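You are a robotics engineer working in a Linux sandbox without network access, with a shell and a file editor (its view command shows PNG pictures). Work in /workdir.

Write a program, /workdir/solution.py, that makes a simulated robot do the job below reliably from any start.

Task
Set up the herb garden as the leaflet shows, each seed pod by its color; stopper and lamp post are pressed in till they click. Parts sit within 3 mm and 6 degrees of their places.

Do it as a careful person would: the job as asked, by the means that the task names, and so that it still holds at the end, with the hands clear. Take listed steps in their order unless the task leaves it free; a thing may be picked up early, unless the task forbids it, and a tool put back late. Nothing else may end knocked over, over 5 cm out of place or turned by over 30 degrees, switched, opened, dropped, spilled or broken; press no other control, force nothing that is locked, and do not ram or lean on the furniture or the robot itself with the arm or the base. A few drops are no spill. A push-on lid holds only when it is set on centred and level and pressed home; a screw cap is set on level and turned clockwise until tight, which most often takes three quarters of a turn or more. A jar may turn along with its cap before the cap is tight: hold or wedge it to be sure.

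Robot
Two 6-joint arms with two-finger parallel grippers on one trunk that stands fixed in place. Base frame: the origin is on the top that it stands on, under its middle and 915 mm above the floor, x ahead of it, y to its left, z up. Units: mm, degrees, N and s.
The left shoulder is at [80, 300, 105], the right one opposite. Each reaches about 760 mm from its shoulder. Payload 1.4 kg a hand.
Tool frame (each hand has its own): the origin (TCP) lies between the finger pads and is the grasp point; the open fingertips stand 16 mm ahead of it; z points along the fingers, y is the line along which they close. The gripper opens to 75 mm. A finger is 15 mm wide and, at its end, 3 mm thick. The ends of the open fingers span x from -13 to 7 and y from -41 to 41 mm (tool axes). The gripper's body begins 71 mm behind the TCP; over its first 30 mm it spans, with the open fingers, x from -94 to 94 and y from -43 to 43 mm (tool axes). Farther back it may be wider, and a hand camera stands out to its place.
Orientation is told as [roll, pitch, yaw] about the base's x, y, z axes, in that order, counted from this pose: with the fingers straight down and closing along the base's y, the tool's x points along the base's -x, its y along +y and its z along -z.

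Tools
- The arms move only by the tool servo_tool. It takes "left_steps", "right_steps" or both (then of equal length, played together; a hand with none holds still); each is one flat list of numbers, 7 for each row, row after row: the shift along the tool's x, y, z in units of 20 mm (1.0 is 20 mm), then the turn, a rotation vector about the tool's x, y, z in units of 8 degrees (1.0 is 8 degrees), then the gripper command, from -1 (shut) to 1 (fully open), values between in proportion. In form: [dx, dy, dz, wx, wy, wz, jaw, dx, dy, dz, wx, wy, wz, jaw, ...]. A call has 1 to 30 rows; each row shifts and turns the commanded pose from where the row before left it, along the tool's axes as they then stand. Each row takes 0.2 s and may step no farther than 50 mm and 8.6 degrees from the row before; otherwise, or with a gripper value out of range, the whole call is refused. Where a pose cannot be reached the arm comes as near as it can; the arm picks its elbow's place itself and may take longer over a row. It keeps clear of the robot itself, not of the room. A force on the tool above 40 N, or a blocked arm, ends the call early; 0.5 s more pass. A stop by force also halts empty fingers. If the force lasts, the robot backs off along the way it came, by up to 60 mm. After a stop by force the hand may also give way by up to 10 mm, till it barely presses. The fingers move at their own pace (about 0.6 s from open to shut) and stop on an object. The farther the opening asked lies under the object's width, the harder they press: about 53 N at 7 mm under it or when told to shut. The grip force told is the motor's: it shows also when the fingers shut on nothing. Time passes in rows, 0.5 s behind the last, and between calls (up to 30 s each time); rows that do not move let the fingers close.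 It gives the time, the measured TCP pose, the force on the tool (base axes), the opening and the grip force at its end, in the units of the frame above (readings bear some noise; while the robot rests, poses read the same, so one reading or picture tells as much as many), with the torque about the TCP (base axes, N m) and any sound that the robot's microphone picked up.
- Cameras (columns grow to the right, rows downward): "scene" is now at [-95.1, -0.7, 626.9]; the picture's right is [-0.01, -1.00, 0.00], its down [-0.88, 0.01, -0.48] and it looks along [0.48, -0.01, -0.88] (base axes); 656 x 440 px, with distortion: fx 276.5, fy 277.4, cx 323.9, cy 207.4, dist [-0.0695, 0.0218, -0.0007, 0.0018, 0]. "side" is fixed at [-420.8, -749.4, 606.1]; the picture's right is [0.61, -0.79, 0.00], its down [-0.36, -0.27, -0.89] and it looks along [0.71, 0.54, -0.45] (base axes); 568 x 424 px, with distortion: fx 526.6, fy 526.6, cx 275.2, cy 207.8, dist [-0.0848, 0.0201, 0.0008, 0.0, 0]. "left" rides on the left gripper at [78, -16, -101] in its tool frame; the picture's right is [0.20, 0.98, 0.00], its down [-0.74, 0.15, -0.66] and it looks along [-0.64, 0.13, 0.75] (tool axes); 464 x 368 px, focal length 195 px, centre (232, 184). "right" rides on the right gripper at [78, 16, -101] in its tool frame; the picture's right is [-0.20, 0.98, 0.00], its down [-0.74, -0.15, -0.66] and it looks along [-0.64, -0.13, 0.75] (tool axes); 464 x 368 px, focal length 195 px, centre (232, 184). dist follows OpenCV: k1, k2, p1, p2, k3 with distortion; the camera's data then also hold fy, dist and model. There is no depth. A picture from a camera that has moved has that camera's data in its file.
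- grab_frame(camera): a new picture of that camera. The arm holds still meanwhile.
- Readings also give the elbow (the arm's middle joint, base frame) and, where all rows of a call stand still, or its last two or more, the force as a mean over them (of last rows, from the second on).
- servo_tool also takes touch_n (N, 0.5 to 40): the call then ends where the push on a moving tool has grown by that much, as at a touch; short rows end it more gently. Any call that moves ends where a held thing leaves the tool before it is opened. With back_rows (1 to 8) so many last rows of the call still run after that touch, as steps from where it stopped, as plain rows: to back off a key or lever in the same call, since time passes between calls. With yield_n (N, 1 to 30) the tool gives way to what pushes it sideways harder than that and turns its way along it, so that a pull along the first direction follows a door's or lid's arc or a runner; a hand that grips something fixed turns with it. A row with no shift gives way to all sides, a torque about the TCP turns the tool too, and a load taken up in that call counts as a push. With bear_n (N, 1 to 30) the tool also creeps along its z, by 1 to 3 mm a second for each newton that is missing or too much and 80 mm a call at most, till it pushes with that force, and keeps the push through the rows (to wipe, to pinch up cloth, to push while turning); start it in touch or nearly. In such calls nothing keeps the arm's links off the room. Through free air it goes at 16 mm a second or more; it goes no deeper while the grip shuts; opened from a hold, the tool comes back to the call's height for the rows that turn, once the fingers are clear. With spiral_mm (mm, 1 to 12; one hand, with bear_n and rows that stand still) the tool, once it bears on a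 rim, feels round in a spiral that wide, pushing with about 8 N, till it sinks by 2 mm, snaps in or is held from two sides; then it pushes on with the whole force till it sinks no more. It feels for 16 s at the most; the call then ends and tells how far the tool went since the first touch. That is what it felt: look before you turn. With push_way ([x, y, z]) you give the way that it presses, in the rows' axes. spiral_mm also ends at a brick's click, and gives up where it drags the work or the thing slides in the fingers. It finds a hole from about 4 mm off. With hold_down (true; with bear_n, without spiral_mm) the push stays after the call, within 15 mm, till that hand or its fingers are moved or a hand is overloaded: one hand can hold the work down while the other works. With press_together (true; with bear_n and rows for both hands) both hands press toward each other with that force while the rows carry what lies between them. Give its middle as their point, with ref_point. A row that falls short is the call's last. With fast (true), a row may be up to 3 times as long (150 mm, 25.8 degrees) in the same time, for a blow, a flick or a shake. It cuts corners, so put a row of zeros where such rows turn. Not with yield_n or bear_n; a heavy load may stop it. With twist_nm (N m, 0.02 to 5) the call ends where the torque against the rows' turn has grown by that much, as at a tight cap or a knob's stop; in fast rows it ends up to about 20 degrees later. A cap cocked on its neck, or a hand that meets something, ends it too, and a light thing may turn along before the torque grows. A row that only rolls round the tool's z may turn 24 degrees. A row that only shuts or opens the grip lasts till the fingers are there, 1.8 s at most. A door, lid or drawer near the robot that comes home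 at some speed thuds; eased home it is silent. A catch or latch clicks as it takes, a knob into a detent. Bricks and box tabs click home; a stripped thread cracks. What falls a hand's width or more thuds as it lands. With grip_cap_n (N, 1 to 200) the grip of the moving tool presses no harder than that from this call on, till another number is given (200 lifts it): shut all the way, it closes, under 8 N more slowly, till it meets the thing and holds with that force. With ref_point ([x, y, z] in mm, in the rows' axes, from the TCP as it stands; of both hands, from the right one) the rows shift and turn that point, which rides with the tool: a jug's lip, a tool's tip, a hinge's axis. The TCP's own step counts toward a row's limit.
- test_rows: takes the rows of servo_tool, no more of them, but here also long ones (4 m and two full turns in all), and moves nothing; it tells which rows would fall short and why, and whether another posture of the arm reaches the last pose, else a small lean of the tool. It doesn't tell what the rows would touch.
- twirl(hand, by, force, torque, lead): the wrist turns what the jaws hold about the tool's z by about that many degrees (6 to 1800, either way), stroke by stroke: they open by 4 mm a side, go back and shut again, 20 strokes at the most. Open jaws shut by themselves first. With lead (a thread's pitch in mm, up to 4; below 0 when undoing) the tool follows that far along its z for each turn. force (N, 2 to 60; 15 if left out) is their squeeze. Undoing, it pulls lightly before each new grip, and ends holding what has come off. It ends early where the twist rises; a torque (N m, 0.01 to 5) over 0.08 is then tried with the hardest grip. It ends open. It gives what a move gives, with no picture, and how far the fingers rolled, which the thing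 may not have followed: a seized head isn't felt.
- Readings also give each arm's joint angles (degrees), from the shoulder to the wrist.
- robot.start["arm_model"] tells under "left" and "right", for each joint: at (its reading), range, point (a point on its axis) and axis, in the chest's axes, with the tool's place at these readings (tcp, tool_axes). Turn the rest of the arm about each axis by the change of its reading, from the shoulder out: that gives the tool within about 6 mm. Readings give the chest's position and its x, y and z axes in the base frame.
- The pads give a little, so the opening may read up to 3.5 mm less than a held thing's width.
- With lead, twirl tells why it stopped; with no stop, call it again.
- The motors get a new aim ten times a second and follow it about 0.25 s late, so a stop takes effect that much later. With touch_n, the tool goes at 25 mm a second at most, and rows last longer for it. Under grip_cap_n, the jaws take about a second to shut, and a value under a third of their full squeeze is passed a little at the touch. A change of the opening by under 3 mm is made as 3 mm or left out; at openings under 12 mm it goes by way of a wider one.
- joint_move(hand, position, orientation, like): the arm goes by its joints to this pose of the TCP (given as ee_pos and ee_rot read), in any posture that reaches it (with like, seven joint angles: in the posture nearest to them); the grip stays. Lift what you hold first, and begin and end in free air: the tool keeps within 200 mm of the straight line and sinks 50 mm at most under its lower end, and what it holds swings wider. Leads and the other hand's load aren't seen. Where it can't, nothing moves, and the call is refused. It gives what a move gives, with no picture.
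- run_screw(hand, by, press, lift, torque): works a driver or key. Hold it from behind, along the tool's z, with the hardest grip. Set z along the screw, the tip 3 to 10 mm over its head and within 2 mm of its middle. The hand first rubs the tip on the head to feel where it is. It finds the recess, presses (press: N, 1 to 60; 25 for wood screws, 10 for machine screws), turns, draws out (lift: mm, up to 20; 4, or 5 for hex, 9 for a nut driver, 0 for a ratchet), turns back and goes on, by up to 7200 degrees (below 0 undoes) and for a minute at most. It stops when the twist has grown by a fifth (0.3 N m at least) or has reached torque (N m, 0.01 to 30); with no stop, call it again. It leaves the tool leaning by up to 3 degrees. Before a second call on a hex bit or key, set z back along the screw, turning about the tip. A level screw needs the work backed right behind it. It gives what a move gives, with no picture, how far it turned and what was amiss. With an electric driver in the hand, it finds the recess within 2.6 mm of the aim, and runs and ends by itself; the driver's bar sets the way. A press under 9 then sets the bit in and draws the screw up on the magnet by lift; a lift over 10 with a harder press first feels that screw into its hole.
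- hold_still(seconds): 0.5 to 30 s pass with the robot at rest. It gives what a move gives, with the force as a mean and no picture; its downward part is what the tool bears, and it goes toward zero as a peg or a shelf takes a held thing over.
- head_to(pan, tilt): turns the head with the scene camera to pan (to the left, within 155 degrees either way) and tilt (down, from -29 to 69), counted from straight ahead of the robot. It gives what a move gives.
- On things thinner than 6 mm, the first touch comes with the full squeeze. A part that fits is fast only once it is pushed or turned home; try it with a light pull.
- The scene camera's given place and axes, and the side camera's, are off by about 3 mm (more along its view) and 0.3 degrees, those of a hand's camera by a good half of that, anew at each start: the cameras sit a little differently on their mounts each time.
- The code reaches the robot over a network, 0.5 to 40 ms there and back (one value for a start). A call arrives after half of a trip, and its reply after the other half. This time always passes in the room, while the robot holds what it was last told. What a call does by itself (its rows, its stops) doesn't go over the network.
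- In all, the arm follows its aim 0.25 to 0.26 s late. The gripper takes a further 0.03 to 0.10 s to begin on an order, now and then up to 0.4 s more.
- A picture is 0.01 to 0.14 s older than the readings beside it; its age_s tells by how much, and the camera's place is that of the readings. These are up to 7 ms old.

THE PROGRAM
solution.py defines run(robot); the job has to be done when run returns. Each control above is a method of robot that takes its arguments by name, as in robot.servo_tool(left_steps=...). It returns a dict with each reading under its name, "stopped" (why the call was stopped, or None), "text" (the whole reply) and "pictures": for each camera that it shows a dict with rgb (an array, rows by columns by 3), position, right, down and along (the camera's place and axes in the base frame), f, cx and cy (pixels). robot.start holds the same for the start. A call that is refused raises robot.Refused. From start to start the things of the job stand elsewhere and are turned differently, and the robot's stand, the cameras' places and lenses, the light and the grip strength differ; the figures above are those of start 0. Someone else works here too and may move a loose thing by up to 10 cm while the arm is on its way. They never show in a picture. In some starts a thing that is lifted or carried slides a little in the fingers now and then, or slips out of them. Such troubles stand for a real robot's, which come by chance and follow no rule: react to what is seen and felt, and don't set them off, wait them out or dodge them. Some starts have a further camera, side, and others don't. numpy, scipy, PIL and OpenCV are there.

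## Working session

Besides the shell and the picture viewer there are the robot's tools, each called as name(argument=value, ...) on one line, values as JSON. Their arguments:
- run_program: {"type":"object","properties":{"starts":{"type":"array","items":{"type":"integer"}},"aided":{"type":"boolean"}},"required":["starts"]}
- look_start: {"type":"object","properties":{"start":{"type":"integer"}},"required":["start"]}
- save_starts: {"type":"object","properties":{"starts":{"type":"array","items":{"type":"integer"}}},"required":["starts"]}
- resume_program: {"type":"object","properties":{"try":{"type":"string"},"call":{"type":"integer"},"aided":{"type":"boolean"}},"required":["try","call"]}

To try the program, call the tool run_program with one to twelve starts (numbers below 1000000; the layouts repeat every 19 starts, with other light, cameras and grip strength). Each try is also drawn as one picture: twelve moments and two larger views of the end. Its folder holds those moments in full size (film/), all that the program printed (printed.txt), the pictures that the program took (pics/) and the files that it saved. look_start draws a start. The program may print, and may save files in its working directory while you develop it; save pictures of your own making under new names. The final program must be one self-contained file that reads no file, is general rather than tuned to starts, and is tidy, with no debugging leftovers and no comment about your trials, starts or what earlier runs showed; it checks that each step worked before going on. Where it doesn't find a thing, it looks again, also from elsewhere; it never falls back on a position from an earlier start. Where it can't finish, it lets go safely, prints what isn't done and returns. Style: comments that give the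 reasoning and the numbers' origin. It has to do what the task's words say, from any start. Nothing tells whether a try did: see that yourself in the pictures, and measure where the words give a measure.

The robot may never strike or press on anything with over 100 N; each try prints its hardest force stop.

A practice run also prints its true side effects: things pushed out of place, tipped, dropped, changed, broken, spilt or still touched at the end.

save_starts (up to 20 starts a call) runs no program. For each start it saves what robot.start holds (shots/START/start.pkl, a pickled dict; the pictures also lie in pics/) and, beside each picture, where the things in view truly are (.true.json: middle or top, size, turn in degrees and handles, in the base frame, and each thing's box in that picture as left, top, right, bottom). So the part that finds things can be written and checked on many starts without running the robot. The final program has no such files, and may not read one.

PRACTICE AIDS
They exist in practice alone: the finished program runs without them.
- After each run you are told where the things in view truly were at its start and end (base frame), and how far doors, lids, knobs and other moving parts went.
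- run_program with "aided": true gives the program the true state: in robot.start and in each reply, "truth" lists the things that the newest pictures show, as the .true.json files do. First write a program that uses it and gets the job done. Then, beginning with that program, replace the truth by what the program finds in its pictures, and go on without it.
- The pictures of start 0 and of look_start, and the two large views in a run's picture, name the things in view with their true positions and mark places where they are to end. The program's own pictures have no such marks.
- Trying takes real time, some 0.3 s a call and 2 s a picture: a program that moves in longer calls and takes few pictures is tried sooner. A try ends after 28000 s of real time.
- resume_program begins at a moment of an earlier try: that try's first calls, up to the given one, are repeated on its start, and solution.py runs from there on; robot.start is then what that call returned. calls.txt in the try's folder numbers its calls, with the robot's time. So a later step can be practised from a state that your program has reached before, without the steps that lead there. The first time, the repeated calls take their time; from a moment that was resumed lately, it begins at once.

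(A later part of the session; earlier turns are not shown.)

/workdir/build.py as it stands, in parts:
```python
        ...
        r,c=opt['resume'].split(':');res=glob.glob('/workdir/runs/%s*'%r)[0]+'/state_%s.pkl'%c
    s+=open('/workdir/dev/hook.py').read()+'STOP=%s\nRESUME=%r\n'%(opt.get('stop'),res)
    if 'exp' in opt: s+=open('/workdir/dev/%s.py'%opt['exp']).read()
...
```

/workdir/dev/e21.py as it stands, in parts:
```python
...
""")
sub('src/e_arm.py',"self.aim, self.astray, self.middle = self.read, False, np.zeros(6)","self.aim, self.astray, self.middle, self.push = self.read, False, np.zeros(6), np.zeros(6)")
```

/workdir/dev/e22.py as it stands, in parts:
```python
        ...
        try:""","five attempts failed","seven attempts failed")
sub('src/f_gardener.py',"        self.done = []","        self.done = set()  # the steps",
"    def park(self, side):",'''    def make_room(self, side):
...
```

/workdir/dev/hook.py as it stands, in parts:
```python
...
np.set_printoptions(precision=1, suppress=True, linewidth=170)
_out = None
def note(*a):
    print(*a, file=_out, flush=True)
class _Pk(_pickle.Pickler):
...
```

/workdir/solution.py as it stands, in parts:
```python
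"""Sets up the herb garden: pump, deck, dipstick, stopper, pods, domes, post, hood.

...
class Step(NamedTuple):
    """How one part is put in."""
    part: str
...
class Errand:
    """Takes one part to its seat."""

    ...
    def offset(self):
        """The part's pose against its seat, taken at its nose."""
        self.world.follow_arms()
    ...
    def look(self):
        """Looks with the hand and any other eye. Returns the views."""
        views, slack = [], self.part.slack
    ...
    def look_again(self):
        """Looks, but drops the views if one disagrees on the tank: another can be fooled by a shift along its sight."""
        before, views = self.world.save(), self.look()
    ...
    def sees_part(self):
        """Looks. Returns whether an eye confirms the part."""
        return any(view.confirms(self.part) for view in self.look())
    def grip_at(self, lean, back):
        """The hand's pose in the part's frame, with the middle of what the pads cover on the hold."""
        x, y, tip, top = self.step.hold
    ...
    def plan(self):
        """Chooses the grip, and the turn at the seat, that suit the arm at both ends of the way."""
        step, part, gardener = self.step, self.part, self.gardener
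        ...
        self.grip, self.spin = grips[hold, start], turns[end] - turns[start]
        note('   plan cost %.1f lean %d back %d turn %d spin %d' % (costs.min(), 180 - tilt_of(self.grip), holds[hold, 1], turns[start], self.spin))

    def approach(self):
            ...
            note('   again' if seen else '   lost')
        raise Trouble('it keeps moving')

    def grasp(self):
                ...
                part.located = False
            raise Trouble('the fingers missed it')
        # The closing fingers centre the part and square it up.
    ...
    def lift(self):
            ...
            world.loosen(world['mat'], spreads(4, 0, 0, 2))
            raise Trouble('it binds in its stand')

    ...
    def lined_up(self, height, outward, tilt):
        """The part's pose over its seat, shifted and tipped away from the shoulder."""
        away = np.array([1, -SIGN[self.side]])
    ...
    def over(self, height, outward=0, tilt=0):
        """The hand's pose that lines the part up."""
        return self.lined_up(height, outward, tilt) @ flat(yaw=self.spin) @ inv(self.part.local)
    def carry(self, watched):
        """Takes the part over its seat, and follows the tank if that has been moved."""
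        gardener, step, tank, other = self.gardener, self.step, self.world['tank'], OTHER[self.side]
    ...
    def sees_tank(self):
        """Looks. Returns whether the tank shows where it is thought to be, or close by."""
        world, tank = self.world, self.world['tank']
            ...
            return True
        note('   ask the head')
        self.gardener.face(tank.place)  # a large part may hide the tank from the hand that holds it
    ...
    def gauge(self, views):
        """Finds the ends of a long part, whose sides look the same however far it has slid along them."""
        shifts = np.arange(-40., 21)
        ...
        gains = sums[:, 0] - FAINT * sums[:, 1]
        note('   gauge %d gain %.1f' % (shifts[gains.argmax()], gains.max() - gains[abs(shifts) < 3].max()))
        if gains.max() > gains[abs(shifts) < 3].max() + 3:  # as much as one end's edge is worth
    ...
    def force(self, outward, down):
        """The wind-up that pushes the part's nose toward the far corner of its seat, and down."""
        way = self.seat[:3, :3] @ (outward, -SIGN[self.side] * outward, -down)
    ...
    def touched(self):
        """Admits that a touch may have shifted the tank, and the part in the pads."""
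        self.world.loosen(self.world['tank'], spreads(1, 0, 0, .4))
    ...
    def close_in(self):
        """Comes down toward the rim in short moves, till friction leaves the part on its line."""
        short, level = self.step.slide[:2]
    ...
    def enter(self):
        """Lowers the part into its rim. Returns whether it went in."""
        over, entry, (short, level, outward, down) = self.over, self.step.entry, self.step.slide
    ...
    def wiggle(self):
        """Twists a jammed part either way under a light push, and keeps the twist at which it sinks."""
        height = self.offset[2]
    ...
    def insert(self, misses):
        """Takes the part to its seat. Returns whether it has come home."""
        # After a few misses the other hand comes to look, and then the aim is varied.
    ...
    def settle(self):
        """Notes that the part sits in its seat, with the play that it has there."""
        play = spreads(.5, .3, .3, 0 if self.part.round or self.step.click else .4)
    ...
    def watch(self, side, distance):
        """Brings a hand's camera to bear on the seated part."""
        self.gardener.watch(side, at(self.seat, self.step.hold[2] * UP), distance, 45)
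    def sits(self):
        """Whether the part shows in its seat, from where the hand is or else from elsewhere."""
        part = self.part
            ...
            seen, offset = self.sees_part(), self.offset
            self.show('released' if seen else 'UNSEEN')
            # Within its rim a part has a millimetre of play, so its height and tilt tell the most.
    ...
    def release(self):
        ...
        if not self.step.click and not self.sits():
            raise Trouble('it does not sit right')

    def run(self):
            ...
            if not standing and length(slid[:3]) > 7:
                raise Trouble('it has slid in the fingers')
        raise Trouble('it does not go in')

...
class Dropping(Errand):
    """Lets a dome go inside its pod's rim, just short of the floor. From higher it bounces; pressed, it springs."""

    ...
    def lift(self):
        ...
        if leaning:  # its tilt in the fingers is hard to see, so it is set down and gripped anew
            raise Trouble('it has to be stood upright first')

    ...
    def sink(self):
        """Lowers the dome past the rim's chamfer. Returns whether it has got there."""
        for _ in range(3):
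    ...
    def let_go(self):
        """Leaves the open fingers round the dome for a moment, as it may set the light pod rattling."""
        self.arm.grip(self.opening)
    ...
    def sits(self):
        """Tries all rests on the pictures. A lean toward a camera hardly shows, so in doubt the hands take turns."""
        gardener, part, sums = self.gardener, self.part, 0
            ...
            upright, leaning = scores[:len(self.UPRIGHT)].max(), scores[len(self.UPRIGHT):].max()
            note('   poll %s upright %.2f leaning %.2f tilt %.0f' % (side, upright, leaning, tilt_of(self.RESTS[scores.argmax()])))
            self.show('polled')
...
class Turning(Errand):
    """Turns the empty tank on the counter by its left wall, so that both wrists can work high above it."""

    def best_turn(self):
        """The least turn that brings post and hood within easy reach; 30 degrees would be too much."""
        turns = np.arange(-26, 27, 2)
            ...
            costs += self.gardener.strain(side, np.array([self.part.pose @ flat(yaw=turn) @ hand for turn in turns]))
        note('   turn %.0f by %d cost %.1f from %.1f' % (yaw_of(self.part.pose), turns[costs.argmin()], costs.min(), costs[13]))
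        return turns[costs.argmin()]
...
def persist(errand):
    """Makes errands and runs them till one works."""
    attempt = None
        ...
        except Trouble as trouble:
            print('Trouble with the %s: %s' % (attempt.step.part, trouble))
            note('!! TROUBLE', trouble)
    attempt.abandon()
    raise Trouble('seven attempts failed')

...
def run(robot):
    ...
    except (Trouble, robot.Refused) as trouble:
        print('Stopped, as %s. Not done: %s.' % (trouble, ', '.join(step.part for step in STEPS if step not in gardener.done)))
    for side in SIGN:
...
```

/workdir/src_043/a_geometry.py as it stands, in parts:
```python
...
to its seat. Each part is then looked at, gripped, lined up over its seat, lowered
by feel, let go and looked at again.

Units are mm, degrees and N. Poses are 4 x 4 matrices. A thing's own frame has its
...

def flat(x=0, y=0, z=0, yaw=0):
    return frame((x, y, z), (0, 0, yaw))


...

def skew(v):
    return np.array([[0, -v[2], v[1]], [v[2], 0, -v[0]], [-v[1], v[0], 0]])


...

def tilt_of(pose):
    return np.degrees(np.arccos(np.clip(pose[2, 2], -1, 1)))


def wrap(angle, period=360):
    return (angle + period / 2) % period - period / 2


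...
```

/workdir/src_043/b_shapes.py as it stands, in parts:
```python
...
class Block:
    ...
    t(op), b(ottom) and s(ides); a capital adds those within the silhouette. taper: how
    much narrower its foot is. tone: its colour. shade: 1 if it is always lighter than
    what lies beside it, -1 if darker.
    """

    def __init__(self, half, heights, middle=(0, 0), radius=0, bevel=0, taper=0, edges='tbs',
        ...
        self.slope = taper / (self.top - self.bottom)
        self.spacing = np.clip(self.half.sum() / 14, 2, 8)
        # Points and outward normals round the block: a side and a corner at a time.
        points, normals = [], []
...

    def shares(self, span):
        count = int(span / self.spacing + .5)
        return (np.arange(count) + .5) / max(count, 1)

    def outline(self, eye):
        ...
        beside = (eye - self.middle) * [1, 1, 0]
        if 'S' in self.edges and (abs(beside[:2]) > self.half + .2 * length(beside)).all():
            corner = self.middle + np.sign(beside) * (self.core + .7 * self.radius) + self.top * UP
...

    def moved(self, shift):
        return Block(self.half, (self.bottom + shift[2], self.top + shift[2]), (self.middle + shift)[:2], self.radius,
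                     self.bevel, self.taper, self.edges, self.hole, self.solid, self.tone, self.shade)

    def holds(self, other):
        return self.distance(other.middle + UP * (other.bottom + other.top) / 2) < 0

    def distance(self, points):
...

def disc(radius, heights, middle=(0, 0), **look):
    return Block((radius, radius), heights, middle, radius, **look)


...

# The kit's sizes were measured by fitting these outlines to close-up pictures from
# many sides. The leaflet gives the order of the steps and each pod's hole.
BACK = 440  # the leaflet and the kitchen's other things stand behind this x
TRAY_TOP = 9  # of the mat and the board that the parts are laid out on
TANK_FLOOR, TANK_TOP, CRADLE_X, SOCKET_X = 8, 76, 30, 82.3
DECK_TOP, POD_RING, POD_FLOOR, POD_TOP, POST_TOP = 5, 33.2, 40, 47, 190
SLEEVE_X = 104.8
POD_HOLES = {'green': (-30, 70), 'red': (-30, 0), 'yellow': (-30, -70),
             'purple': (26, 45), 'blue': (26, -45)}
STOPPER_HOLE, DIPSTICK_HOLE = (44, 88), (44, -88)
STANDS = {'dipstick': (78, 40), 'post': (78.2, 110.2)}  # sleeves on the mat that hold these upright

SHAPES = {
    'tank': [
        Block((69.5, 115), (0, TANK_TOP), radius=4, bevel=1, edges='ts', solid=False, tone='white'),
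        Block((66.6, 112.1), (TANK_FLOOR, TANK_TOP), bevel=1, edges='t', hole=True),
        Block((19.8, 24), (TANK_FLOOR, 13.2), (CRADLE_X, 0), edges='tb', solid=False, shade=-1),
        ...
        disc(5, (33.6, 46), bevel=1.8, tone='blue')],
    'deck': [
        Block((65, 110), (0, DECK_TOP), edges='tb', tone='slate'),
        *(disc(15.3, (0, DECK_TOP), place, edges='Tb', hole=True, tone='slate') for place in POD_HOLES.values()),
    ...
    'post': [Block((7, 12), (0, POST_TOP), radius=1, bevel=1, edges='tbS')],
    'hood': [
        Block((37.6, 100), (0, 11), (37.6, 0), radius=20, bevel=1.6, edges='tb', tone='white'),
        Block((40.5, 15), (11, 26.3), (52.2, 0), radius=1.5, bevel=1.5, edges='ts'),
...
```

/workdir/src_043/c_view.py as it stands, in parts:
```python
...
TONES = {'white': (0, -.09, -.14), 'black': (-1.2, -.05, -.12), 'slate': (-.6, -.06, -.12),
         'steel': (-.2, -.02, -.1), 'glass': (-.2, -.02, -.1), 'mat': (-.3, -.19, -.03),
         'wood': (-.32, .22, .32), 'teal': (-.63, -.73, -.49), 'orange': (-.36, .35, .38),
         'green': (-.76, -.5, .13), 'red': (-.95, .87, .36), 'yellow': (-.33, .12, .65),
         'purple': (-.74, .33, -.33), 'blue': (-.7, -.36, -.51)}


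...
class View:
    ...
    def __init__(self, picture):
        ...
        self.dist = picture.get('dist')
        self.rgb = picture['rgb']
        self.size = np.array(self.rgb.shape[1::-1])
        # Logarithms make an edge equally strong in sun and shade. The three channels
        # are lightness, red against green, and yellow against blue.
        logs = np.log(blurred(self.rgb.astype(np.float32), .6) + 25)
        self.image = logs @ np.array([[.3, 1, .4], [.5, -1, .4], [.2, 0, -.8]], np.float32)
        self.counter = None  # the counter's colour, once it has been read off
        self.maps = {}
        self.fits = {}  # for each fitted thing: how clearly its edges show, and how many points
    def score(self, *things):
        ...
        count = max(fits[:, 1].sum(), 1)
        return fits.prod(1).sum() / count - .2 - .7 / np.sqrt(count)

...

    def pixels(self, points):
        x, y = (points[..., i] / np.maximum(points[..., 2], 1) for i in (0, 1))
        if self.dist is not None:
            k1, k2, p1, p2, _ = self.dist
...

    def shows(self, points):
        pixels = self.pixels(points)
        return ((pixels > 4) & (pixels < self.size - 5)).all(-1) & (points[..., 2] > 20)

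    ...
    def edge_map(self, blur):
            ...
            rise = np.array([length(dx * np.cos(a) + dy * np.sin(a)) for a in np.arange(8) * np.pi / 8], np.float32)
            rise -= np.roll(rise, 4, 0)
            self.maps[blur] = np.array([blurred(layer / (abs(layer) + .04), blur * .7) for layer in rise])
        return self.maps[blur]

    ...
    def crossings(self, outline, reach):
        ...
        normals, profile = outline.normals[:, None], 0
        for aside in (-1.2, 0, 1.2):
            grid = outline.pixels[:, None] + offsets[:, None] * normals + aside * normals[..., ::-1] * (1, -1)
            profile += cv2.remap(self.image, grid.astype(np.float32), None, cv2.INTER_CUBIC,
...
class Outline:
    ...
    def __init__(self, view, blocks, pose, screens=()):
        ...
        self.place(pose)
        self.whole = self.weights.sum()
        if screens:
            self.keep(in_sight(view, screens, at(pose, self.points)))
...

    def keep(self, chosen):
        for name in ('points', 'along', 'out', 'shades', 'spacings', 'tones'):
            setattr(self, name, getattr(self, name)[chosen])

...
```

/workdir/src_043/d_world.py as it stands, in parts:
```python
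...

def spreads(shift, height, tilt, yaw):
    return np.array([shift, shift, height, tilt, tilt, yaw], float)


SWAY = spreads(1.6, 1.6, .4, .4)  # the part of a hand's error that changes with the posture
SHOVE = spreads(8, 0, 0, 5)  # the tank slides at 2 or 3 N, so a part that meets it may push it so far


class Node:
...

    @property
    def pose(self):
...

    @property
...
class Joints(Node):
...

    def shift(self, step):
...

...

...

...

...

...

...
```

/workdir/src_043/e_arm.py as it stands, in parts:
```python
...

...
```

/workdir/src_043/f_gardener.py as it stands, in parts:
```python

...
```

```bash
cd /workdir; cp -r src src_047; cat > /tmp/e.py <<'E'
from sub import sub
sub('src/a_geometry.py',
'''by feel, let go and looked at again.
''','''by feel, let go and looked at again. What is not where it was is searched for, and
a step that goes wrong is begun anew.
''',
'''def flat(x=0, y=0, z=0, yaw=0):
''','''def flat(x=0, y=0, z=0, yaw=0):
    """An upright pose."""
''',
'''def skew(v):
''','''def skew(v):
    """The matrix of the cross product with v."""
''',
'''def tilt_of(pose):
    return np.degrees(np.arccos(np.clip(pose[2, 2], -1, 1)))


def wrap(angle, period=360):
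    return (angle + period / 2) % period - period / 2
''','''def wrap(angle):
    return (angle + 180) % 360 - 180
''')
sub('dev/hook.py','''_out = None
''','''_out = None
def tilt_of(pose): return np.degrees(np.arccos(np.clip(pose[2, 2], -1, 1)))
''')
sub('src/b_shapes.py',
'''    much narrower its foot is. tone: its colour. shade: 1 if it is always lighter than
    what lies beside it, -1 if darker.
''','''    much narrower its foot is. solid: whether it hides things and is an obstacle. tone:
    its colour. shade: 1 if it is always lighter than what lies beside it, -1 if darker.
''',
'''        self.spacing = np.clip(self.half.sum() / 14, 2, 8)
''','''        self.spacing = np.clip(self.half.sum() / 14, 2, 8)  # some 50 points round a block
''',
'''    def shares(self, span):
''','''    def shares(self, span):
        """Evenly spread places along an edge of this length, from 0 to 1."""
''',
'''        if 'S' in self.edges and (abs''','''        # The nearest upright edge shows where both of its sides are well in view.
        if 'S' in self.edges and (abs''',
'''    def moved(self, shift):
''','''    def moved(self, shift):
        """A shifted copy."""
''',
'''    def holds(self, other):
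''','''    def holds(self, other):
        """Whether another block's middle lies within this one."""
''',
'''def disc(radius, heights, middle=(0, 0), **look):
''','''def disc(radius, heights, middle=(0, 0), **look):
    """A round block."""
''',
'''# The kit's sizes were measured by fitting these outlines to close-up pictures from
# many sides. The leaflet gives the order of the steps and each pod's hole.
BACK = 440  # the leaflet and the kitchen's other things stand behind this x
TRAY_TOP = 9  # of the mat and the board that the parts are laid out on
TANK_FLOOR, TANK_TOP, CRADLE_X, SOCKET_X = 8, 76, 30, 82.3
DECK_TOP, POD_RING, POD_FLOOR, POD_TOP, POST_TOP = 5, 33.2, 40, 47, 190
SLEEVE_X = 104.8
''','''BACK = 440  # the leaflet and the kitchen's other things stand behind this x

# The kit's sizes were measured by fitting these outlines to close-up pictures from
# many sides. Each is given in its own thing's frame; the leaflet gives each pod's hole.
TRAY_TOP = 9  # of the mat and the board that the parts are laid out on
TANK_FLOOR, TANK_TOP, DECK_TOP, POST_TOP = 8, 76, 5, 190
CRADLE_X, SOCKET_X, SLEEVE_X = 30, 82.3, 104.8  # the tank's seats for pump and post, the hood's for the post
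POD_RING, POD_FLOOR, POD_TOP = 33.2, 40, 47  # a pod hangs by its ring, and the dome stands on its floor
''',
'''    'tank': [
        Block((69.5, 115), (0, TANK_TOP), radius=4, bevel=1, edges='ts', solid=False, tone='white'),
''','''    'tank': [  # outside and inside of the tub, the cradle and the socket; then the four walls
        Block((69.5, 115), (0, TANK_TOP), radius=4, bevel=1, edges='ts', solid=False, tone='white'),
''',
'''    'deck': [
''','''    'deck': [  # the plate, its holes and its handle
''',
'''    'hood': [
''','''    'hood': [  # the lamp, its arm and the sleeve
''')
sub('src/c_view.py',
'''         'steel': (-.2, -.02, -.1), 'glass': (-.2, -.02, -.1), 'mat': (-.3, -.19, -.03),
         'wood': (-.32, .22, .32), 'teal': (-.63, -.73, -.49), 'orange': (-.36, .35, .38),
         'green': (-.76, -.5, .13), 'red': (-.95, .87, .36), 'yellow': (-.33, .12, .65),
         'purple': (-.74, .33, -.33), 'blue': (-.7, -.36, -.51)}
''','''         'glass': (-.2, -.02, -.1), 'mat': (-.3, -.19, -.03), 'wood': (-.32, .22, .32),
         'teal': (-.63, -.73, -.49), 'orange': (-.36, .35, .38), 'green': (-.76, -.5, .13),
         'red': (-.95, .87, .36), 'yellow': (-.33, .12, .65), 'purple': (-.74, .33, -.33),
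         'blue': (-.7, -.36, -.51)}
# On its own edges an outline scores about .5. Laid anywhere else, it scores up to .2.
CHANCE, FAINT, CLEAR = .2, .25, .35
''',
'''        self.rgb = picture['rgb']
        self.size = np.array(self.rgb.shape[1::-1])
''','''        self.size = np.array(picture['rgb'].shape[1::-1])
''',
'''        logs = np.log(blurred(self.rgb.astype(np.float32), .6) + 25)
''','''        logs = np.log(blurred(picture['rgb'].astype(np.float32), .6) + 25)  # the 25 quiets the grain in the dark
''',
'''        self.counter = None  # the counter's colour, once it has been read off
''','''        self.name = self.camera = self.counter = None  # the camera and the counter's colour, set by World.open
''',
'''count - .2 - .7 / np.sqrt(count)''','''count - CHANCE - .7 / np.sqrt(count)''',
'''    def pixels(self, points):
''','''    def pixels(self, points):
        """Projects points, with OpenCV's lens model."""
''',
'''    def shows(self, points):
''','''    def shows(self, points):
        """Which points lie within the picture."""
''',
'''            rise -= np.roll(rise, 4, 0)
''','''            rise -= np.roll(rise, 4, 0)
            # A step of 4 % a pixel counts half, and no edge more than one, however strong.
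''',
'''        for aside in (-1.2, 0, 1.2):
''','''        for aside in (-1.2, 0, 1.2):  # a mean along the edge, against the grain
''',
'''        self.whole = self.weights.sum()
''','''        self.whole = self.weights.sum()  # with nothing in the way
''',
'''    def keep(self, chosen):
''','''    def keep(self, chosen):
        """Drops all but the chosen points."""
''')
sub('src/d_world.py',
'''def spreads(shift, height, tilt, yaw):
''','''def spreads(shift, height, tilt, yaw):
    """Standard deviations for the six ways in which a pose can be off."""
''',
'''SHOVE = spreads(8, 0, 0, 5)  # the tank slides at 2 or 3 N, so a part that meets it may push it so far
''','''SHOVE = spreads(8, 0, 0, 5)  # the tank slides at 2 or 3 N, so a part that meets it may push it so far
TRAYS = 'mat', 'board'
''',
'''    @property
    def lineage(self):
''','''    @property
    def lineage(self):
        """The node and all that it rides on."""
''',
'''        self.arm, self.errors, self.read = None, np.zeros(6), local

    def shift(self, step):
''','''        self.arm, self.errors, self.read = None, np.zeros(6), local

    def shift(self, step):
        """Adds to the errors, and follows the arm's present readings."""
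''',
'''spread=np.zeros(6), kind=Node):
''','''spread=np.zeros(6), kind=Node):
        """Makes a node, with six more unknowns."""
''',
'''    def save(self):
''','''    def save(self):
        """All that is known, so that a fit can be tried and taken back."""
''',
'''            share = np.exp(-(length(way[:3]) + 4 * length(way[3:])) / 400)
''','''            share = np.exp(-(length(way[:3]) + 4 * length(way[3:])) / 400)  # it is new after 400 mm or 100 degrees
''',
'''        bare = np.mgrid[0:450:15''','''        # The counter's colour is read off wherever it lies bare and in sight.
        bare = np.mgrid[0:450:15''',
'''        links = [np.vstack([pivots[a] + radius * ball, pivots[b] + radius * ball])
''','''        links = [np.vstack([pivots[a] + radius * ball, pivots[b] + radius * ball])  # upper arm, forearm, wrist
''',
'''    def outline(self, view, thing):
''','''    def outline(self, view, thing):
        """What a view should show of a thing."""
''',
'''        """Fits things, and lets a node be farther off than thought if they then fit clearly better."""
''','''        """Fits things, and lets a node be farther off than thought if they then fit clearly better.

        Two fits to the same edges differ by a few hundredths, so .06 is a true gain.
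        """
''',
'''        for width in (1.8, 1.2, .8):
''','''        for width in (1.8, 1.2, .8):  # how many pixels from the outline an edge still counts
''',
'''        stride = 1 + sum(len(line.points) for line in lines) // 400
''','',
'''        for blur in (3, 2, 1, 1):
            if blur == 1''','''        for blur in (3, 2, 1, 1):  # from coarse to fine, each round varies the eight best
            if blur == 1''',
'''        """For each of some poses of a thing: how clearly its edges show in a view, summed, and over how many points."""
''','''        """For each of some poses of a thing: how clearly its edges show, summed, and over how many points."""
''',
'''        for name, height in (('mat', TRAY_TOP), ('board', TRAY_TOP)):
            tray = self[name]
            if tray.located:
                heights[tray.blocks[0].distance(at(inv(tray.pose), np.c_[places[:, :2], 3 + 0 * heights])) < 0] = height
        return heights
''','''        for tray in self.known:
            if tray.name in TRAYS:
                within = at(inv(tray.pose), np.c_[places[:, :2], 3 + 0 * heights])
                heights[tray.blocks[0].distance(within) < 0] = TRAY_TOP
        return heights
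''',
'''        coarse = int(np.clip(thing.radius / scale / 10, 1, 5))
''','''        coarse = int(np.clip(thing.radius / scale / 10, 1, 5))  # a large thing can be found in a blurred picture
''',
'''other.name not in BESIDE
''','''other.name not in TRAYS
''',
'''(thing.name not in ('mat', 'board'))]
            keep''','''(thing.name not in TRAYS)]
            # It stands between the robot and the leaflet, and not within something else.
            keep''',
'''                keep &= other.blocks[0].distance(at(inv(other.pose), feet) * (1, 1, 0) + (0, 0, other.blocks[0].top)) > 6
''','''                body = other.blocks[0]
                keep &= body.distance(at(inv(other.pose), feet) * (1, 1, 0) + body.top * UP) > 6
''',
'''            scores = np.zeros(len(tries))
            _, groups = np.unique(np.round(tries / (.25 * scale * view.focal[0], .25 * scale * view.focal[0], 20)), axis=0, return_inverse=True)
''','''            scores, near = np.zeros(len(tries)), scale * view.focal[0] / 4
            _, groups = np.unique(np.round(tries / (near, near, 20)), axis=0, return_inverse=True)
''',
'''                points = at(back, np.stack(np.broadcast_arrays(spin.real, spin.imag, line.points[:, 2]), -1) + feet[chosen, None])
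                scores[chosen] = view.likeness(line, view.pixels(points), blur) * view.shows(points) @ line.weights / line.weights.sum()
''','''                turned = np.stack(np.broadcast_arrays(spin.real, spin.imag, line.points[:, 2]), -1)
                points = at(back, turned + feet[chosen, None])
                likeness = view.likeness(line, view.pixels(points), blur) * view.shows(points)
                scores[chosen] = likeness @ line.weights / line.weights.sum()
''',
'''        return found


FAINT, CLEAR = .25, .35
BESIDE = ('mat', 'board')
''','''        return found
''')
sub('src/e_arm.py',
'''        self.force = np.array(reply.get(self.side + '_mean force', reply[self.side + '_contact_force']))
''','''        note(force=(self, reply))
''',
'''        for _ in range(40):
            pose, jacobian, _ = self.forward(joints)
''','''        for _ in range(40):  # damped least squares, without the joints that press on a limit
            pose, jacobian, _ = self.forward(joints)
''',
'''        count = int(max(length(steps[:, :3]).sum() / 25''','''        # Easing makes the longest row 1.6 times the mean, which is then still within a row's limits.
        count = int(max(length(steps[:, :3]).sum() / 25''',
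'''            short = np.clip(path[-1]''','''            # What the joints fall short of a free move corrects their bands, a little at a time.
            short = np.clip(path[-1]''',
'''        if self.holding and self.width < self.holding - 5:
''','''        if self.holding and self.width < self.holding - 5:  # the pads give by 3.5 mm at most
''',
'''            self.take(self.robot.joint_move(hand=self.side, position=self.aim[:3, 3].tolist(), orientation=turn.tolist()))
''','''            place = self.aim[:3, 3].tolist()
            self.take(self.robot.joint_move(hand=self.side, position=place, orientation=turn.tolist()))
''')
sub('dev/hook.py','''def note(*a):
''','''def note(*a, force=None):
    if force:
        s, r = force; s.force = np.array(r.get(s.side + '_mean force', r[s.side + '_contact_force'])); return
''')
sub('src/f_gardener.py',
'''    pairs = {tuple(sorted(pair)) for face in ConvexHull(corners).simplices for pair in itertools.combinations(face, 2)}
''','''    faces = ConvexHull(corners).simplices
    pairs = {tuple(sorted(pair)) for face in faces for pair in itertools.combinations(face, 2)}
''',
'''        """Turns the head toward a point."""
        way = point - self.world.cameras['scene'].place * UP
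        self.robot.head_to(pan=float(np.clip(np.degrees(np.arctan2(way[1], way[0] + 150)), -60, 60)), tilt=52)
''','''        """Turns the head, which stands 150 mm behind the origin, toward a point on the counter."""
        pan = np.clip(np.degrees(np.arctan2(point[1], point[0] + 150)), -60, 60)
        self.robot.head_to(pan=float(pan), tilt=HEAD_TILT)
''',
'''# ------------------------------------------------------- seeing and moving

''','''# --------------------------------------------------------- seeing and moving

HEAD_TILT = 52  # shows the counter from the arms' feet to the leaflet
AHEAD = np.array([300., 0, 0])  # the middle of what both arms reach, where a search for the tank begins

''',
'''pan=pan * SIGN[side], tilt=52)''','''pan=pan * SIGN[side], tilt=HEAD_TILT)''',
'''self.spot(view, world['tank'], (300, 0, 0), 300)''','''self.spot(view, world['tank'], AHEAD, 300)''',
'''self.spot(view, tray, (300, 380 * SIGN[side], 0), 300)''','''self.spot(view, tray, AHEAD + (0, 380 * SIGN[side], 0), 300)''',
'''                    world.put(thing, tray, flat(*STANDS[thing.name], TRAY_TOP), spreads(.5, .3, .5, 0 if thing.round else 1))
''','''                    play = spreads(.5, .3, .5, 0 if thing.round else 1)
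                    world.put(thing, tray, flat(*STANDS[thing.name], TRAY_TOP), play)
''',
'''world['tank'], np.array([300., 0, 0])))''','''world['tank'], AHEAD))''',
'''        self.done = set()  # the steps
''','''        self.done = set()  # the steps that are done
''',
'''        """Brings one camera after another to bear on a place. Gives each, and how far round to search."""
''','''        """Brings one camera after another to bear on a place. Gives each, and how far round to search.

        Someone may move a thing by 100 mm; what has fallen may lie farther off.
        """
''',
'''    def hand(self, side):
''','''    def hand(self, side):
        """A hand's true pose."""
''',
'''        count = int(max(length(way[:3]) / step, length(way[3:]) / min(step, 4))) + 1
        return self.world.joints_for(side, np.array([start @ nudge(way * (i + 1) / count) for i in range(count)]))[0]
''','''        count = int(max(length(way[:3]) / step, length(way[3:]) / min(step, 4))) + 1
        poses = np.array([start @ nudge(way * (i + 1) / count) for i in range(count)])
        return self.world.joints_for(side, poses)[0]
''',
'''        arrived = self.arms[side].follow(np.vstack([self.line(side, a, b, step) for a, b in zip(poses, poses[1:])]), push)
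''','''        path = np.vstack([self.line(side, a, b, step) for a, b in zip(poses, poses[1:])])
        arrived = self.arms[side].follow(path, push)
''',
'''        """Takes a hand up, across and down to a pose, as low as is safe."""
''','''        """Takes a hand up, across and down to a pose, as low as leaves 18 mm for its sag and lag."""
''',
'''        """A pose from which a hand's camera sees a point from about this far, looking down by dip."""
''','''        """A pose from which a hand's camera sees a point from about this far, looking down by dip.

        It is the best of some hundred drawn ones, in reach, in room and in view.
        """
''',
'''        costs = self.strain(side, poses) + (30 - room).clip(0) + (at(poses, points)[..., 0].max(1) - BACK).clip(0) + ranges / 20
        costs += abs(np.degrees(np.arcsin((at(poses, self.world.mounts[side][:3, 3]) - point)[:, 2] / ranges)) - dip) / 3
''','''        overreach = (at(poses, points)[..., 0].max(1) - BACK).clip(0)
        dips = np.degrees(np.arcsin((at(poses, self.world.mounts[side][:3, 3]) - point)[:, 2] / ranges))
        costs = self.strain(side, poses) + (30 - room).clip(0) + overreach + ranges / 20 + abs(dips - dip) / 3
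''',
'''    def bearing(self, side):
''','''    def bearing(self, side):
        """How far outward an arm is swung from straight ahead."""
''',
'''                    if lowest < TRAY_TOP or not self.glide(side, [goal], 2, 0) or self.hand(side)[2, 3] > goal[2, 3] + 5:
                        break
''','''                    if lowest < TRAY_TOP or not self.glide(side, [goal], 2, 0):
                        break
                    if self.hand(side)[2, 3] > goal[2, 3] + 5:
                        break
''')
E
PYTHONPATH=/workdir/dev:$PYTHONPATH python /tmp/e.py && python build.py; grep -n "\.force\b" src/*.py | grep -v "self.force(" | cut -c1-140
```

```text
1986 lines
src/f_gardener.py:158:        note('   glide', six(inv(goals[-1]) @ self.hand(side)), self.arms[side].force)
```

```bash
cd /workdir; cat > src/g_job.py <<'E'


# ------------------------------------------------------------------- the job

class Step(NamedTuple):
    """How one part is put in."""
    part: str
    side: str              # the hand on whose side it is laid out
    base: str              # the thing that takes it
    seat: tuple            # where its foot comes to rest in that thing
    entry: float           # how far above the seat it meets the rim
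    hold: tuple            # where it is gripped: x, y, the fingertips' height, the top
    width: float           # between the fingers
    leans: tuple           # of the hand: the least, the best and the most
    squeeze: float = 50
    tilt: tuple = (0, 0)   # about its x and y, to dip a corner into the rim
    slide: tuple = (0, 0, 0, 0)  # that corner's way to the walls: from, height, push outward and down
    gap: float = 6         # between a finger and the part, before and after the grip
    play: float = 0        # how much farther back it may be gripped
    press: float = 0       # the most that it is pressed home with
    twist: float = 0       # how far it is twisted to free a jam
    click: bool = False
    watched: bool = False  # the holding hand cannot see the fit, so the other one comes to look


# The leaflet's order. Seats, rims and widths follow from the shapes. The hand leans forward, since
# the wrist runs into its limit straight down and high up. Square parts have under a millimetre of
# play, so they go in a corner first, tipped by enough to dip that corner by 2 to 4 mm. A push fit
# takes up to 45 N, of which the part's and the joints' friction leave the robot some 42 to give.
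# Pods and domes are thin plastic and get half the squeeze.
BACK_FIRST = 'purple', 'blue', 'green', 'red', 'yellow'  # so that the hand never reaches over a filled hole
STEPS = [
    Step('pump', 'left', 'tank', (CRADLE_X, 0, TANK_FLOOR), entry=6.3, hold=(-2, 0, 16, 33.6), width=39.5,
         leans=(10, 22, 40), squeeze=40, tilt=(-3, -3.5), slide=(3, 0, -1, 2)),
    Step('deck', 'left', 'tank', (0, 0, 66.7), entry=9.3, hold=(9, 0, 7, 23), width=11,
         leans=(3, 15, 33), tilt=(2, 3.2), slide=(-3, 4, 1.3, 0), play=24),
    Step('dipstick', 'left', 'deck', (*DIPSTICK_HOLE, DECK_TOP - 50), entry=50, hold=(0, 0, 54, 66), width=16,
         leans=(3, 15, 30), watched=True),
    Step('stopper', 'left', 'deck', (*STOPPER_HOLE, DECK_TOP - 6.3), entry=6.3, hold=(0, 0, 14, 23), width=16,
         leans=(0, 11, 15), press=42, click=True),
    *(Step(colour + ' pod', 'right', 'deck', (*POD_HOLES[colour], DECK_TOP - POD_RING), entry=POD_RING,
           hold=(0, 0, 36, POD_TOP), width=38, leans=(6, 18, 36), squeeze=25) for colour in BACK_FIRST),
    *(Step('dome', 'right', colour + ' pod', (0, 0, POD_FLOOR), entry=POD_TOP - POD_FLOOR,
           hold=(0, 0, 11, 20), width=30, leans=(6, 18, 36), squeeze=25) for colour in BACK_FIRST),
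    Step('post', 'left', 'tank', (SOCKET_X, 0, 35), entry=40.5, hold=(0, 0, 112, 140), width=24,
         leans=(18, 30, 48), tilt=(-5, -9), slide=(3, 0, -1, 2), gap=14, press=42, twist=3, click=True, watched=True),
    Step('hood', 'right', 'post', (-SLEEVE_X, 0, POST_TOP - 27), entry=27, hold=(48, 0, 14, 26.3), width=30,
         leans=(30, 42, 60), tilt=(-4, -8), slide=(-3, 0, .8, 1.5), gap=14, press=6, twist=3, watched=True)]
TURN = Step('tank', 'left', 'tank', (0, 0, 0), entry=0, hold=(0, 110.6, 54, TANK_TOP), width=9,
            leans=(6, 18, 36), gap=12)


class Errand:
    """Takes one part to its seat."""

    def __init__(self, gardener, step):
        self.gardener, self.step, self.side, self.world = gardener, step, step.side, gardener.world
        self.arm, self.base = gardener.arms[step.side], self.world[step.base]
        # Of the like domes: one that sits badly in this seat, else the nearest loose one that has been seen.
        self.part = max((thing for thing in self.world.things if thing.name == step.part),
                        key=lambda part: (part.parent is self.base, part.parent is None, part.located, part.place[1]))
        self.nose = flat(SLEEVE_X if step.part == 'hood' else 0)  # the middle of the end that goes in
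        self.clear = max(block.top for block in self.part.blocks) - step.hold[2] + 15  # lifts the fingers off it
        self.opening = step.width + 2 * step.gap
        self.eyes = [self.side]
        self.grip, self.spin = None, 0  # the hand's pose on the part, and how far a round one is turned on the way
        self.misses, self.twist, self.dither = 0, 0, np.zeros(2)

    @property
    def hand(self):
        return self.gardener.hand(self.side)

    @property
    def seat(self):
        return self.base.pose @ flat(*self.step.seat)

    @property
    def offset(self):
        """The part's pose against its seat, taken at its nose."""
        self.world.follow_arms()
        seat = self.seat @ flat(yaw=yaw_of(inv(self.seat) @ self.part.pose) * self.part.round)
        return six(inv(seat @ self.nose) @ self.part.pose @ self.nose)

    def glide(self, *goals, step, push=None):
        return self.gardener.glide(self.side, goals, step, push)

    def look(self):
        """Looks with the hand and any other eye. Returns the views."""
        views, slack = [], self.part.slack
        for eye in self.eyes:
            views.append(self.gardener.look(eye))
            self.part.slack = None  # the next eye sees the same moment
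        self.part.slack = slack
        return views

    def look_again(self):
        """Looks, but drops the views if one disagrees on the tank: another can be fooled by a shift along its sight."""
        before, views = self.world.save(), self.look()
        if any(view.refutes(*self.world.riders(self.world['tank'])) for view in views):
            note('   REFUTED')
            self.world.restore(before)
            return []
        return views

    def sees_part(self):
        """Looks. Returns whether an eye confirms the part."""
        return any(view.confirms(self.part) for view in self.look())

    def grip_at(self, lean, back):
        """The hand's pose in the part's frame, with the middle of what the pads cover on the hold."""
        x, y, tip, top = self.step.hold
        sine, cosine = np.sin(np.radians(lean)), np.cos(np.radians(lean))
        pad = -1, 0, (8 * sine + 16 * cosine - (top - tip) / 2) / cosine  # the tips end 16 mm past the TCP
        return hand_pose((x + back, y, (tip + top) / 2), 0, lean) @ inv(frame(pad))

    def plan(self):
        """Chooses the grip, and the turn at the seat, that suit the arm at both ends of the way."""
        step, part, gardener = self.step, self.part, self.gardener
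        turns = np.arange(-90, 91, 15) if part.round else [0]
        least, best, most = step.leans
        holds = np.array(list(itertools.product(np.linspace(least, most, 11), np.arange(0, step.play + 1, 8))))
        grips = np.array([[flat(yaw=turn) @ self.grip_at(lean, back) for turn in turns] for lean, back in holds])
        points = gardener.body(self.side, self.opening)[::2]
        ends = [(part.pose, raised(part.pose, 30), [part]),
                (self.seat, self.lined_up(min(step.entry, 40) + 10, 0, 0), [part] + [self.base] * (step.base != 'tank'))]
        costs = []
        for pose, above, apart in ends:
            strain = gardener.strain(self.side, np.array([pose @ grips, above @ grips])).max(0)
            costs.append(strain + (7 - gardener.clearance(pose @ grips, points, apart)).clip(0) ** 2 / 2)
        # The fingers' broad bases stand out forward, toward whatever stands behind the trays.
        reach = at(part.pose @ grips, points)
        overreach = ((reach[..., 0] - BACK).clip(0) * (reach[..., 2] < 200)).max(-1)
        costs[0] += overreach / 4 + abs(holds - (best, 0)).sum(1)[:, None] / 5
        costs = costs[0][:, :, None] + costs[1][:, None]
        if 'pod' in part.name:  # it is not turned, so that its label reads from the front
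            costs += 1e3 * (1 - np.eye(len(turns)))
        hold, start, end = np.unravel_index(costs.argmin(), costs.shape)
        self.grip, self.spin = grips[hold, start], turns[end] - turns[start]
        note('   plan cost %.1f lean %d back %d turn %d spin %d' % (costs.min(), 180 - tilt_of(self.grip), holds[hold, 1], turns[start], self.spin))

    def approach(self):
        """Goes over the part in two stages with a look at each, and follows it if it has been moved."""
        part, gardener = self.part, self.gardener
        near = part.place if part.place.any() else self.world['mat' if self.side == 'left' else 'board'].place
        sightings = gardener.sightings(self.side, part, near)
        seen = part.located
        for _ in range(16):
            if not seen:
                next(sightings)
            loose, planned = part.parent is None, part.pose
            seated = part.parent is self.base  # if it does not show there, the fingers will tell
            part.slack = (spreads(6, .1, 0, 0 if part.round else 5), np.eye(4)) if loose else None
            self.plan()
            self.arm.set_jaw(self.opening + 12)
            gardener.travel(self.side, raised(planned @ self.grip, min(self.clear + 30, 100)))
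            self.world.loosen(part, spreads(1.5, .1, 0, 0 if part.round else 1) * loose)
            seen = self.sees_part() or seated
            if seen and length((part.pose - planned)[:3, 3]) < 12:
                planned = part.pose
                self.arm.set_jaw(self.opening)
                self.glide(raised(planned @ self.grip, min(self.clear - 7, 30)), step=5)
                seen = self.sees_part() or seated
                if seen and length((part.pose - planned)[:3, 3]) < 5:  # from farther aside a finger would topple it
                    return
                self.glide(raised(self.hand, self.clear + 15), step=8)
            note('   again' if seen else '   lost')
        raise Trouble('it keeps moving')

    def grasp(self):
        """Grips the part, and checks the width between the fingers."""
        part, world, arm, step = self.part, self.world, self.arm, self.step
        self.approach()
        for _ in range(4):
            if length((self.hand - part.pose @ self.grip)[:3, 3]) > 2:
                self.glide(part.pose @ self.grip, step=3)
        arm.grip(0, grip_cap_n=step.squeeze)
        note('   width', arm.width)
        if not -5 < arm.width - step.width < 1.8:  # pads and rubber give; a part that reads wider sits askew
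            if part.parent is self.base:
                world.attach(part, None)
                part.located = False
            raise Trouble('the fingers missed it')
        # The closing fingers centre the part and square it up.
        pushed = np.array([.4, 2, .1, .3, .3, 0 if part.round else 2])
        world.loosen(part, pushed, inv(part.pose) @ flat(*part.place, yaw_of(self.hand)))
        grip = flat(yaw=(yaw_of(inv(part.pose) @ self.hand) - yaw_of(self.grip)) * part.round) @ self.grip
        world.constrain(part, world.hands[self.side], grip, np.eye(4), np.array([1e3, .3, 1e3, .4, 1e3, .4]))
        part.slack = None
        self.look()

    def lift(self):
        """Lifts the part clear of its neighbours or its stand, and looks how it sits in the fingers."""
        part, world, arm = self.part, self.world, self.arm
        arm.holding = arm.width
        if part.parent is not self.base:
            part.home = part.pose
        world.attach(part, world.hands[self.side])
        # Between flat pads a thing can slide two ways and pivot.
        part.slack = np.array([4, .2, 4, .3, 6, .3]), inv(part.local)
        note('   in hand', six(inv(part.local) @ inv(self.grip)))
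        goal = raised(self.hand, 40)
        self.glide(goal, step=4)
        world.loosen(part, spreads(.15, .15, .2, .1))
        mat_lies = self.look()[0].confirms(world['mat'])
        # A part that binds in its stand lifts the mat, whose 4 N hold the soft arm down by about 8 mm.
        if part.name in STANDS and not mat_lies and self.hand[2, 3] < goal[2, 3] - 4:
            world.loosen(world['mat'], spreads(4, 0, 0, 2))
            raise Trouble('it binds in its stand')

    def let_go(self):
        """Opens the fingers and draws them straight up."""
        self.arm.grip(self.opening)
        self.glide(raised(self.hand, self.clear), step=4)

    def lined_up(self, height, outward, tilt):
        """The part's pose over its seat, shifted and tipped away from the shoulder."""
        away = np.array([1, -SIGN[self.side]])
        tipped = tilt * np.array(self.step.tilt) * (-away[1], away[0])
        aside = frame((*outward * away + self.dither, height), (*tipped, self.twist))
        return self.seat @ self.nose @ aside @ inv(self.nose)

    def over(self, height, outward=0, tilt=0):
        """The hand's pose that lines the part up."""
        return self.lined_up(height, outward, tilt) @ flat(yaw=self.spin) @ inv(self.part.local)

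    def carry(self, watched):
        """Takes the part over its seat, and follows the tank if that has been moved."""
        gardener, step, tank, other = self.gardener, self.step, self.world['tank'], OTHER[self.side]
        sightings = gardener.sightings(self.side, tank, tank.place)
        while True:
            # It stays higher than the part can have slid down in the fingers.
            height = max(step.entry + (35 if step.part == 'post' else 25), TANK_TOP + 20 - self.seat[2, 3])
            gardener.travel(self.side, self.over(height, step.slide[0], 1))
            if watched:
                lowered = gardener.bulk(self.side, self.world.joints_for(self.side, self.over(0))[0])
                gardener.watch(other, raised(self.seat @ self.nose, step.entry)[:3, 3], 160, 0, lowered)
                self.eyes = [other, self.side]
                self.world.loosen(self.part, np.array([1.5, 0, 1.5, 0, 1, 0]), inv(self.part.local))
            if self.sees_tank():
                self.show('hover')
                return
            next(sightings)

    def sees_tank(self):
        """Looks. Returns whether the tank shows where it is thought to be, or close by."""
        world, tank = self.world, self.world['tank']
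        world.loosen(tank, spreads(1, 0, 0, .3))
        views, riders = self.look_again(), world.riders(tank)
        if self.step.part == 'post' and views:
            self.gauge(views)
        if any(view.confirms(*riders) for view in views):
            return True
        note('   ask the head')
        self.gardener.face(tank.place)  # a large part may hide the tank from the hand that holds it
        return self.gardener.look('scene').confirms(*riders)

    def gauge(self, views):
        """Finds the ends of a long part, whose sides look the same however far it has slid along them."""
        shifts = np.arange(-40., 21)
        poses = [self.part.pose @ flat(z=shift) for shift in shifts]
        sums = sum(self.world.rate(view, self.part, poses) for view in views)
        gains = sums[:, 0] - FAINT * sums[:, 1]
        note('   gauge %d gain %.1f' % (shifts[gains.argmax()], gains.max() - gains[abs(shifts) < 3].max()))
        if gains.max() > gains[abs(shifts) < 3].max() + 3:  # as much as one end's edge is worth
            self.part.shift([0, 0, shifts[gains.argmax()], 0, 0, 0])
            self.world.loosen(self.part, spreads(0, 1.5, 0, 0))

    def force(self, outward, down):
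        """The wind-up that pushes the part's nose toward the far corner of its seat, and down."""
        way = self.seat[:3, :3] @ (outward, -SIGN[self.side] * outward, -down)
        return self.arm.wind_up((self.part.local @ self.nose)[:3, 3], way)

    def touched(self):
        """Admits that a touch may have shifted the tank, and the part in the pads."""
        self.world.loosen(self.world['tank'], spreads(1, 0, 0, .4))
        self.world.loosen(self.part, np.array([.2, 0, .2, .3, 1.5, .3]), inv(self.part.local))

    def close_in(self):
        """Comes down toward the rim in short moves, till friction leaves the part on its line."""
        short, level = self.step.slide[:2]
        funnel = any(self.step.tilt)  # a dipped corner needs less of an aim
        for height in np.array([7, 5.5, 4, 4]) + self.step.entry + level + 2 * funnel:
            self.glide(self.over(height, short, 1), step=1.5)
            goal = self.lined_up(height, short, 1)
            if length((self.part.pose @ self.nose - goal @ self.nose)[:2, 3]) < (1.5 if funnel else .9):
                return

    def dip(self):
        """Sets a corner into the rim, slides it to the walls and rights the part. Returns whether they held it."""
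        over, entry, (short, level, outward, down) = self.over, self.step.entry, self.step.slide
        self.glide(over(entry + level, short, 1), step=1.5, push=0)
        self.show('touch')
        self.glide(over(entry + level - .5, short, 1), step=.2, push=self.force(0, down))
        self.show('down')
        self.glide(over(entry + level - 1, 0, 1), step=.6, push=self.force(outward, down))
        self.show('slid')
        if length(self.offset[:2]) > 10:
            return False
        # It sinks as it is righted, so that the corner cannot jump out again.
        self.glide(over(max(min(self.offset[2], entry) - 7, 0)), step=1, push=self.force(outward / 2, down))
        self.show('righted')
        return length(self.offset[:2]) < 12

    def enter(self):
        """Lowers the part into its rim. Returns whether it went in."""
        entry, (short, level) = self.step.entry, self.step.slide[:2]
        depth = min(entry, 14) if any(self.step.tilt) else 6  # pressed on a rim by 6 mm, the arm gives about 3 N
        self.glide(self.over(entry + level + 12, short, 1), step=3)
        if not self.look_again():
            return False
        self.show('seen')
        self.close_in()
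        if any(self.step.tilt) and not self.dip():
            return False
        self.glide(self.over(entry - depth), step=1.5, push=0)
        if self.step.twist and self.offset[2] > entry - depth / 2:
            self.wiggle()
        self.touched()
        self.show('sunk')
        if depth < 14:  # so small a step may be the part's sliding in the fingers
            self.look()
        self.show('IN' if self.offset[2] < entry - depth / 2 else 'BLOCKED')
        if self.offset[2] > entry - depth / 2:
            return False
        # Being in, it tells where the seat is.
        rim = inv(self.base.pose) @ self.seat @ self.nose
        self.world.constrain(self.part, self.base, self.nose, rim, spreads(1.5, 1e3, 1e3, 1e3))
        return True

    def wiggle(self):
        """Twists a jammed part either way under a light push, and keeps the twist at which it sinks."""
        height = self.offset[2]
        for twist in self.twist + self.step.twist * np.array([1, -1, 0]):
            self.twist = twist
            self.glide(self.over(height - 2), step=1, push=self.force(0, 4))
            self.show('wiggled')
            if self.offset[2] < height - 4:
                return

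    def lower(self):
        """Lowers the part 10 mm at a time, so that a jam is met with a few newtons and can be rocked free."""
        while self.offset[2] > .5:
            goal = max(self.offset[2] - 10, -2)
            self.glide(self.over(goal), step=2, push=0)
            self.show('down')
            if self.offset[2] > goal + 5 and self.step.twist and goal > 0:
                self.wiggle()
            if self.offset[2] > goal + 5:
                self.glide(*(self.over(goal + 2, 0, tilt) for tilt in (-.4, .4, 0)), step=1, push=0)
                self.show('rocked')
            if goal < 0 or self.offset[2] > goal + 6:
                break

    def press(self):
        """Presses the part along its axis, harder each time, till it clicks or skids away."""
        force = 1
        while force < self.step.press and not self.arm.clicked:
            if length(self.offset[:2]) > 16 or self.offset[2] < -14:
                break
            force += 5
            if not self.glide(self.hand, step=1, push=self.force(0, force)):
                return  # a stop takes the load off
            self.show('pressed')
        # The load shifts the readings by millimetres. Eased off at once, the arm would drag the tank that far.
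        for force in (*np.arange(force - 6, 2, -6), 0):
            self.glide(self.hand, step=1, push=self.force(0, force))
        self.show('eased')

    def insert(self):
        """Takes the part to its seat. Returns whether it has come home."""
        # After a few misses the other hand comes to look, and then the aim is varied by the fit's play.
        self.twist, self.dither = 0, self.world.random.normal(size=2) * .9 * (self.misses > 2)
        self.carry(self.step.watched or self.misses > 1)
        self.arm.clicked = False
        if not self.enter():
            return False
        self.lower()
        if self.step.press:
            self.press()
        if self.step.click:
            return self.arm.clicked
        if not self.look_again():
            return False
        self.show('seated')
        # Too high, it is stuck; too low or too far aside, it has gone down past its seat.
        return -6 < self.offset[2] < np.clip(self.step.entry / 2, 4.5, 6) and length(self.offset[:2]) < 9

    def back_out(self):
        """Draws the part up out of its rim after a miss."""
        self.glide(raised(self.hand, max(self.step.entry + 14 - self.offset[2], 0)), step=3, push=0)
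        self.touched()

    def settle(self):
        """Notes that the part sits in its seat, with the play that it has there."""
        play = spreads(.5, .3, .3, 0 if self.part.round or self.step.click else .4)
        self.world.put(self.part, self.base, flat(*self.step.seat), play)
        self.part.slack = None

    def watch(self, side, distance):
        """Brings a hand's camera to bear on the seated part."""
        self.gardener.watch(side, at(self.seat, self.step.hold[2] * UP), distance, 45)

    def sits(self):
        """Whether the part shows in its seat, from where the hand is or else from elsewhere."""
        part = self.part
        for distance in (0, 130, 180):
            if distance:
                self.watch(self.side, distance)
            self.world.loosen(part, spreads(1, 1.5, 1, 0 if part.round else 1))
            part.slack = spreads(3, 3, 7, 0 if part.round else 3), np.eye(4)
            seen, offset = self.sees_part(), self.offset
            self.show('released' if seen else 'UNSEEN')
            # Within its rim a part has a millimetre of play, so its height and tilt tell the most.
            if seen and offset[2] < min(self.step.entry / 4, 4) and length(offset[:2]) < 6 and length(offset[3:]) < 6:
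                self.settle()
                return True
        return False

    def release(self):
        """Lets go and checks the part, unless its click has told already."""
        self.world.attach(self.part, self.base)
        if self.step.click:
            self.settle()
        self.let_go()
        if not self.step.click and not self.sits():
            raise Trouble('it does not sit right')

    def run(self):
        """Does the step, or raises Trouble."""
        self.gardener.make_room(self.side)
        self.grasp()
        self.lift()
        # A part from a stand is as hard to put back as to put in, so it is kept in one grip through all troubles.
        standing = self.part.name in STANDS
        while self.misses < (12 if standing else 5):
            try:
                if self.insert():
                    self.release()
                    self.gardener.done.add(self.step)
                    return
            except Trouble:
                if not (standing and self.arm.holding):
                    raise
            self.misses += 1
            self.back_out()
            if not standing and length(six(self.part.local @ self.grip)[:3]) > 7:  # half a pad's width
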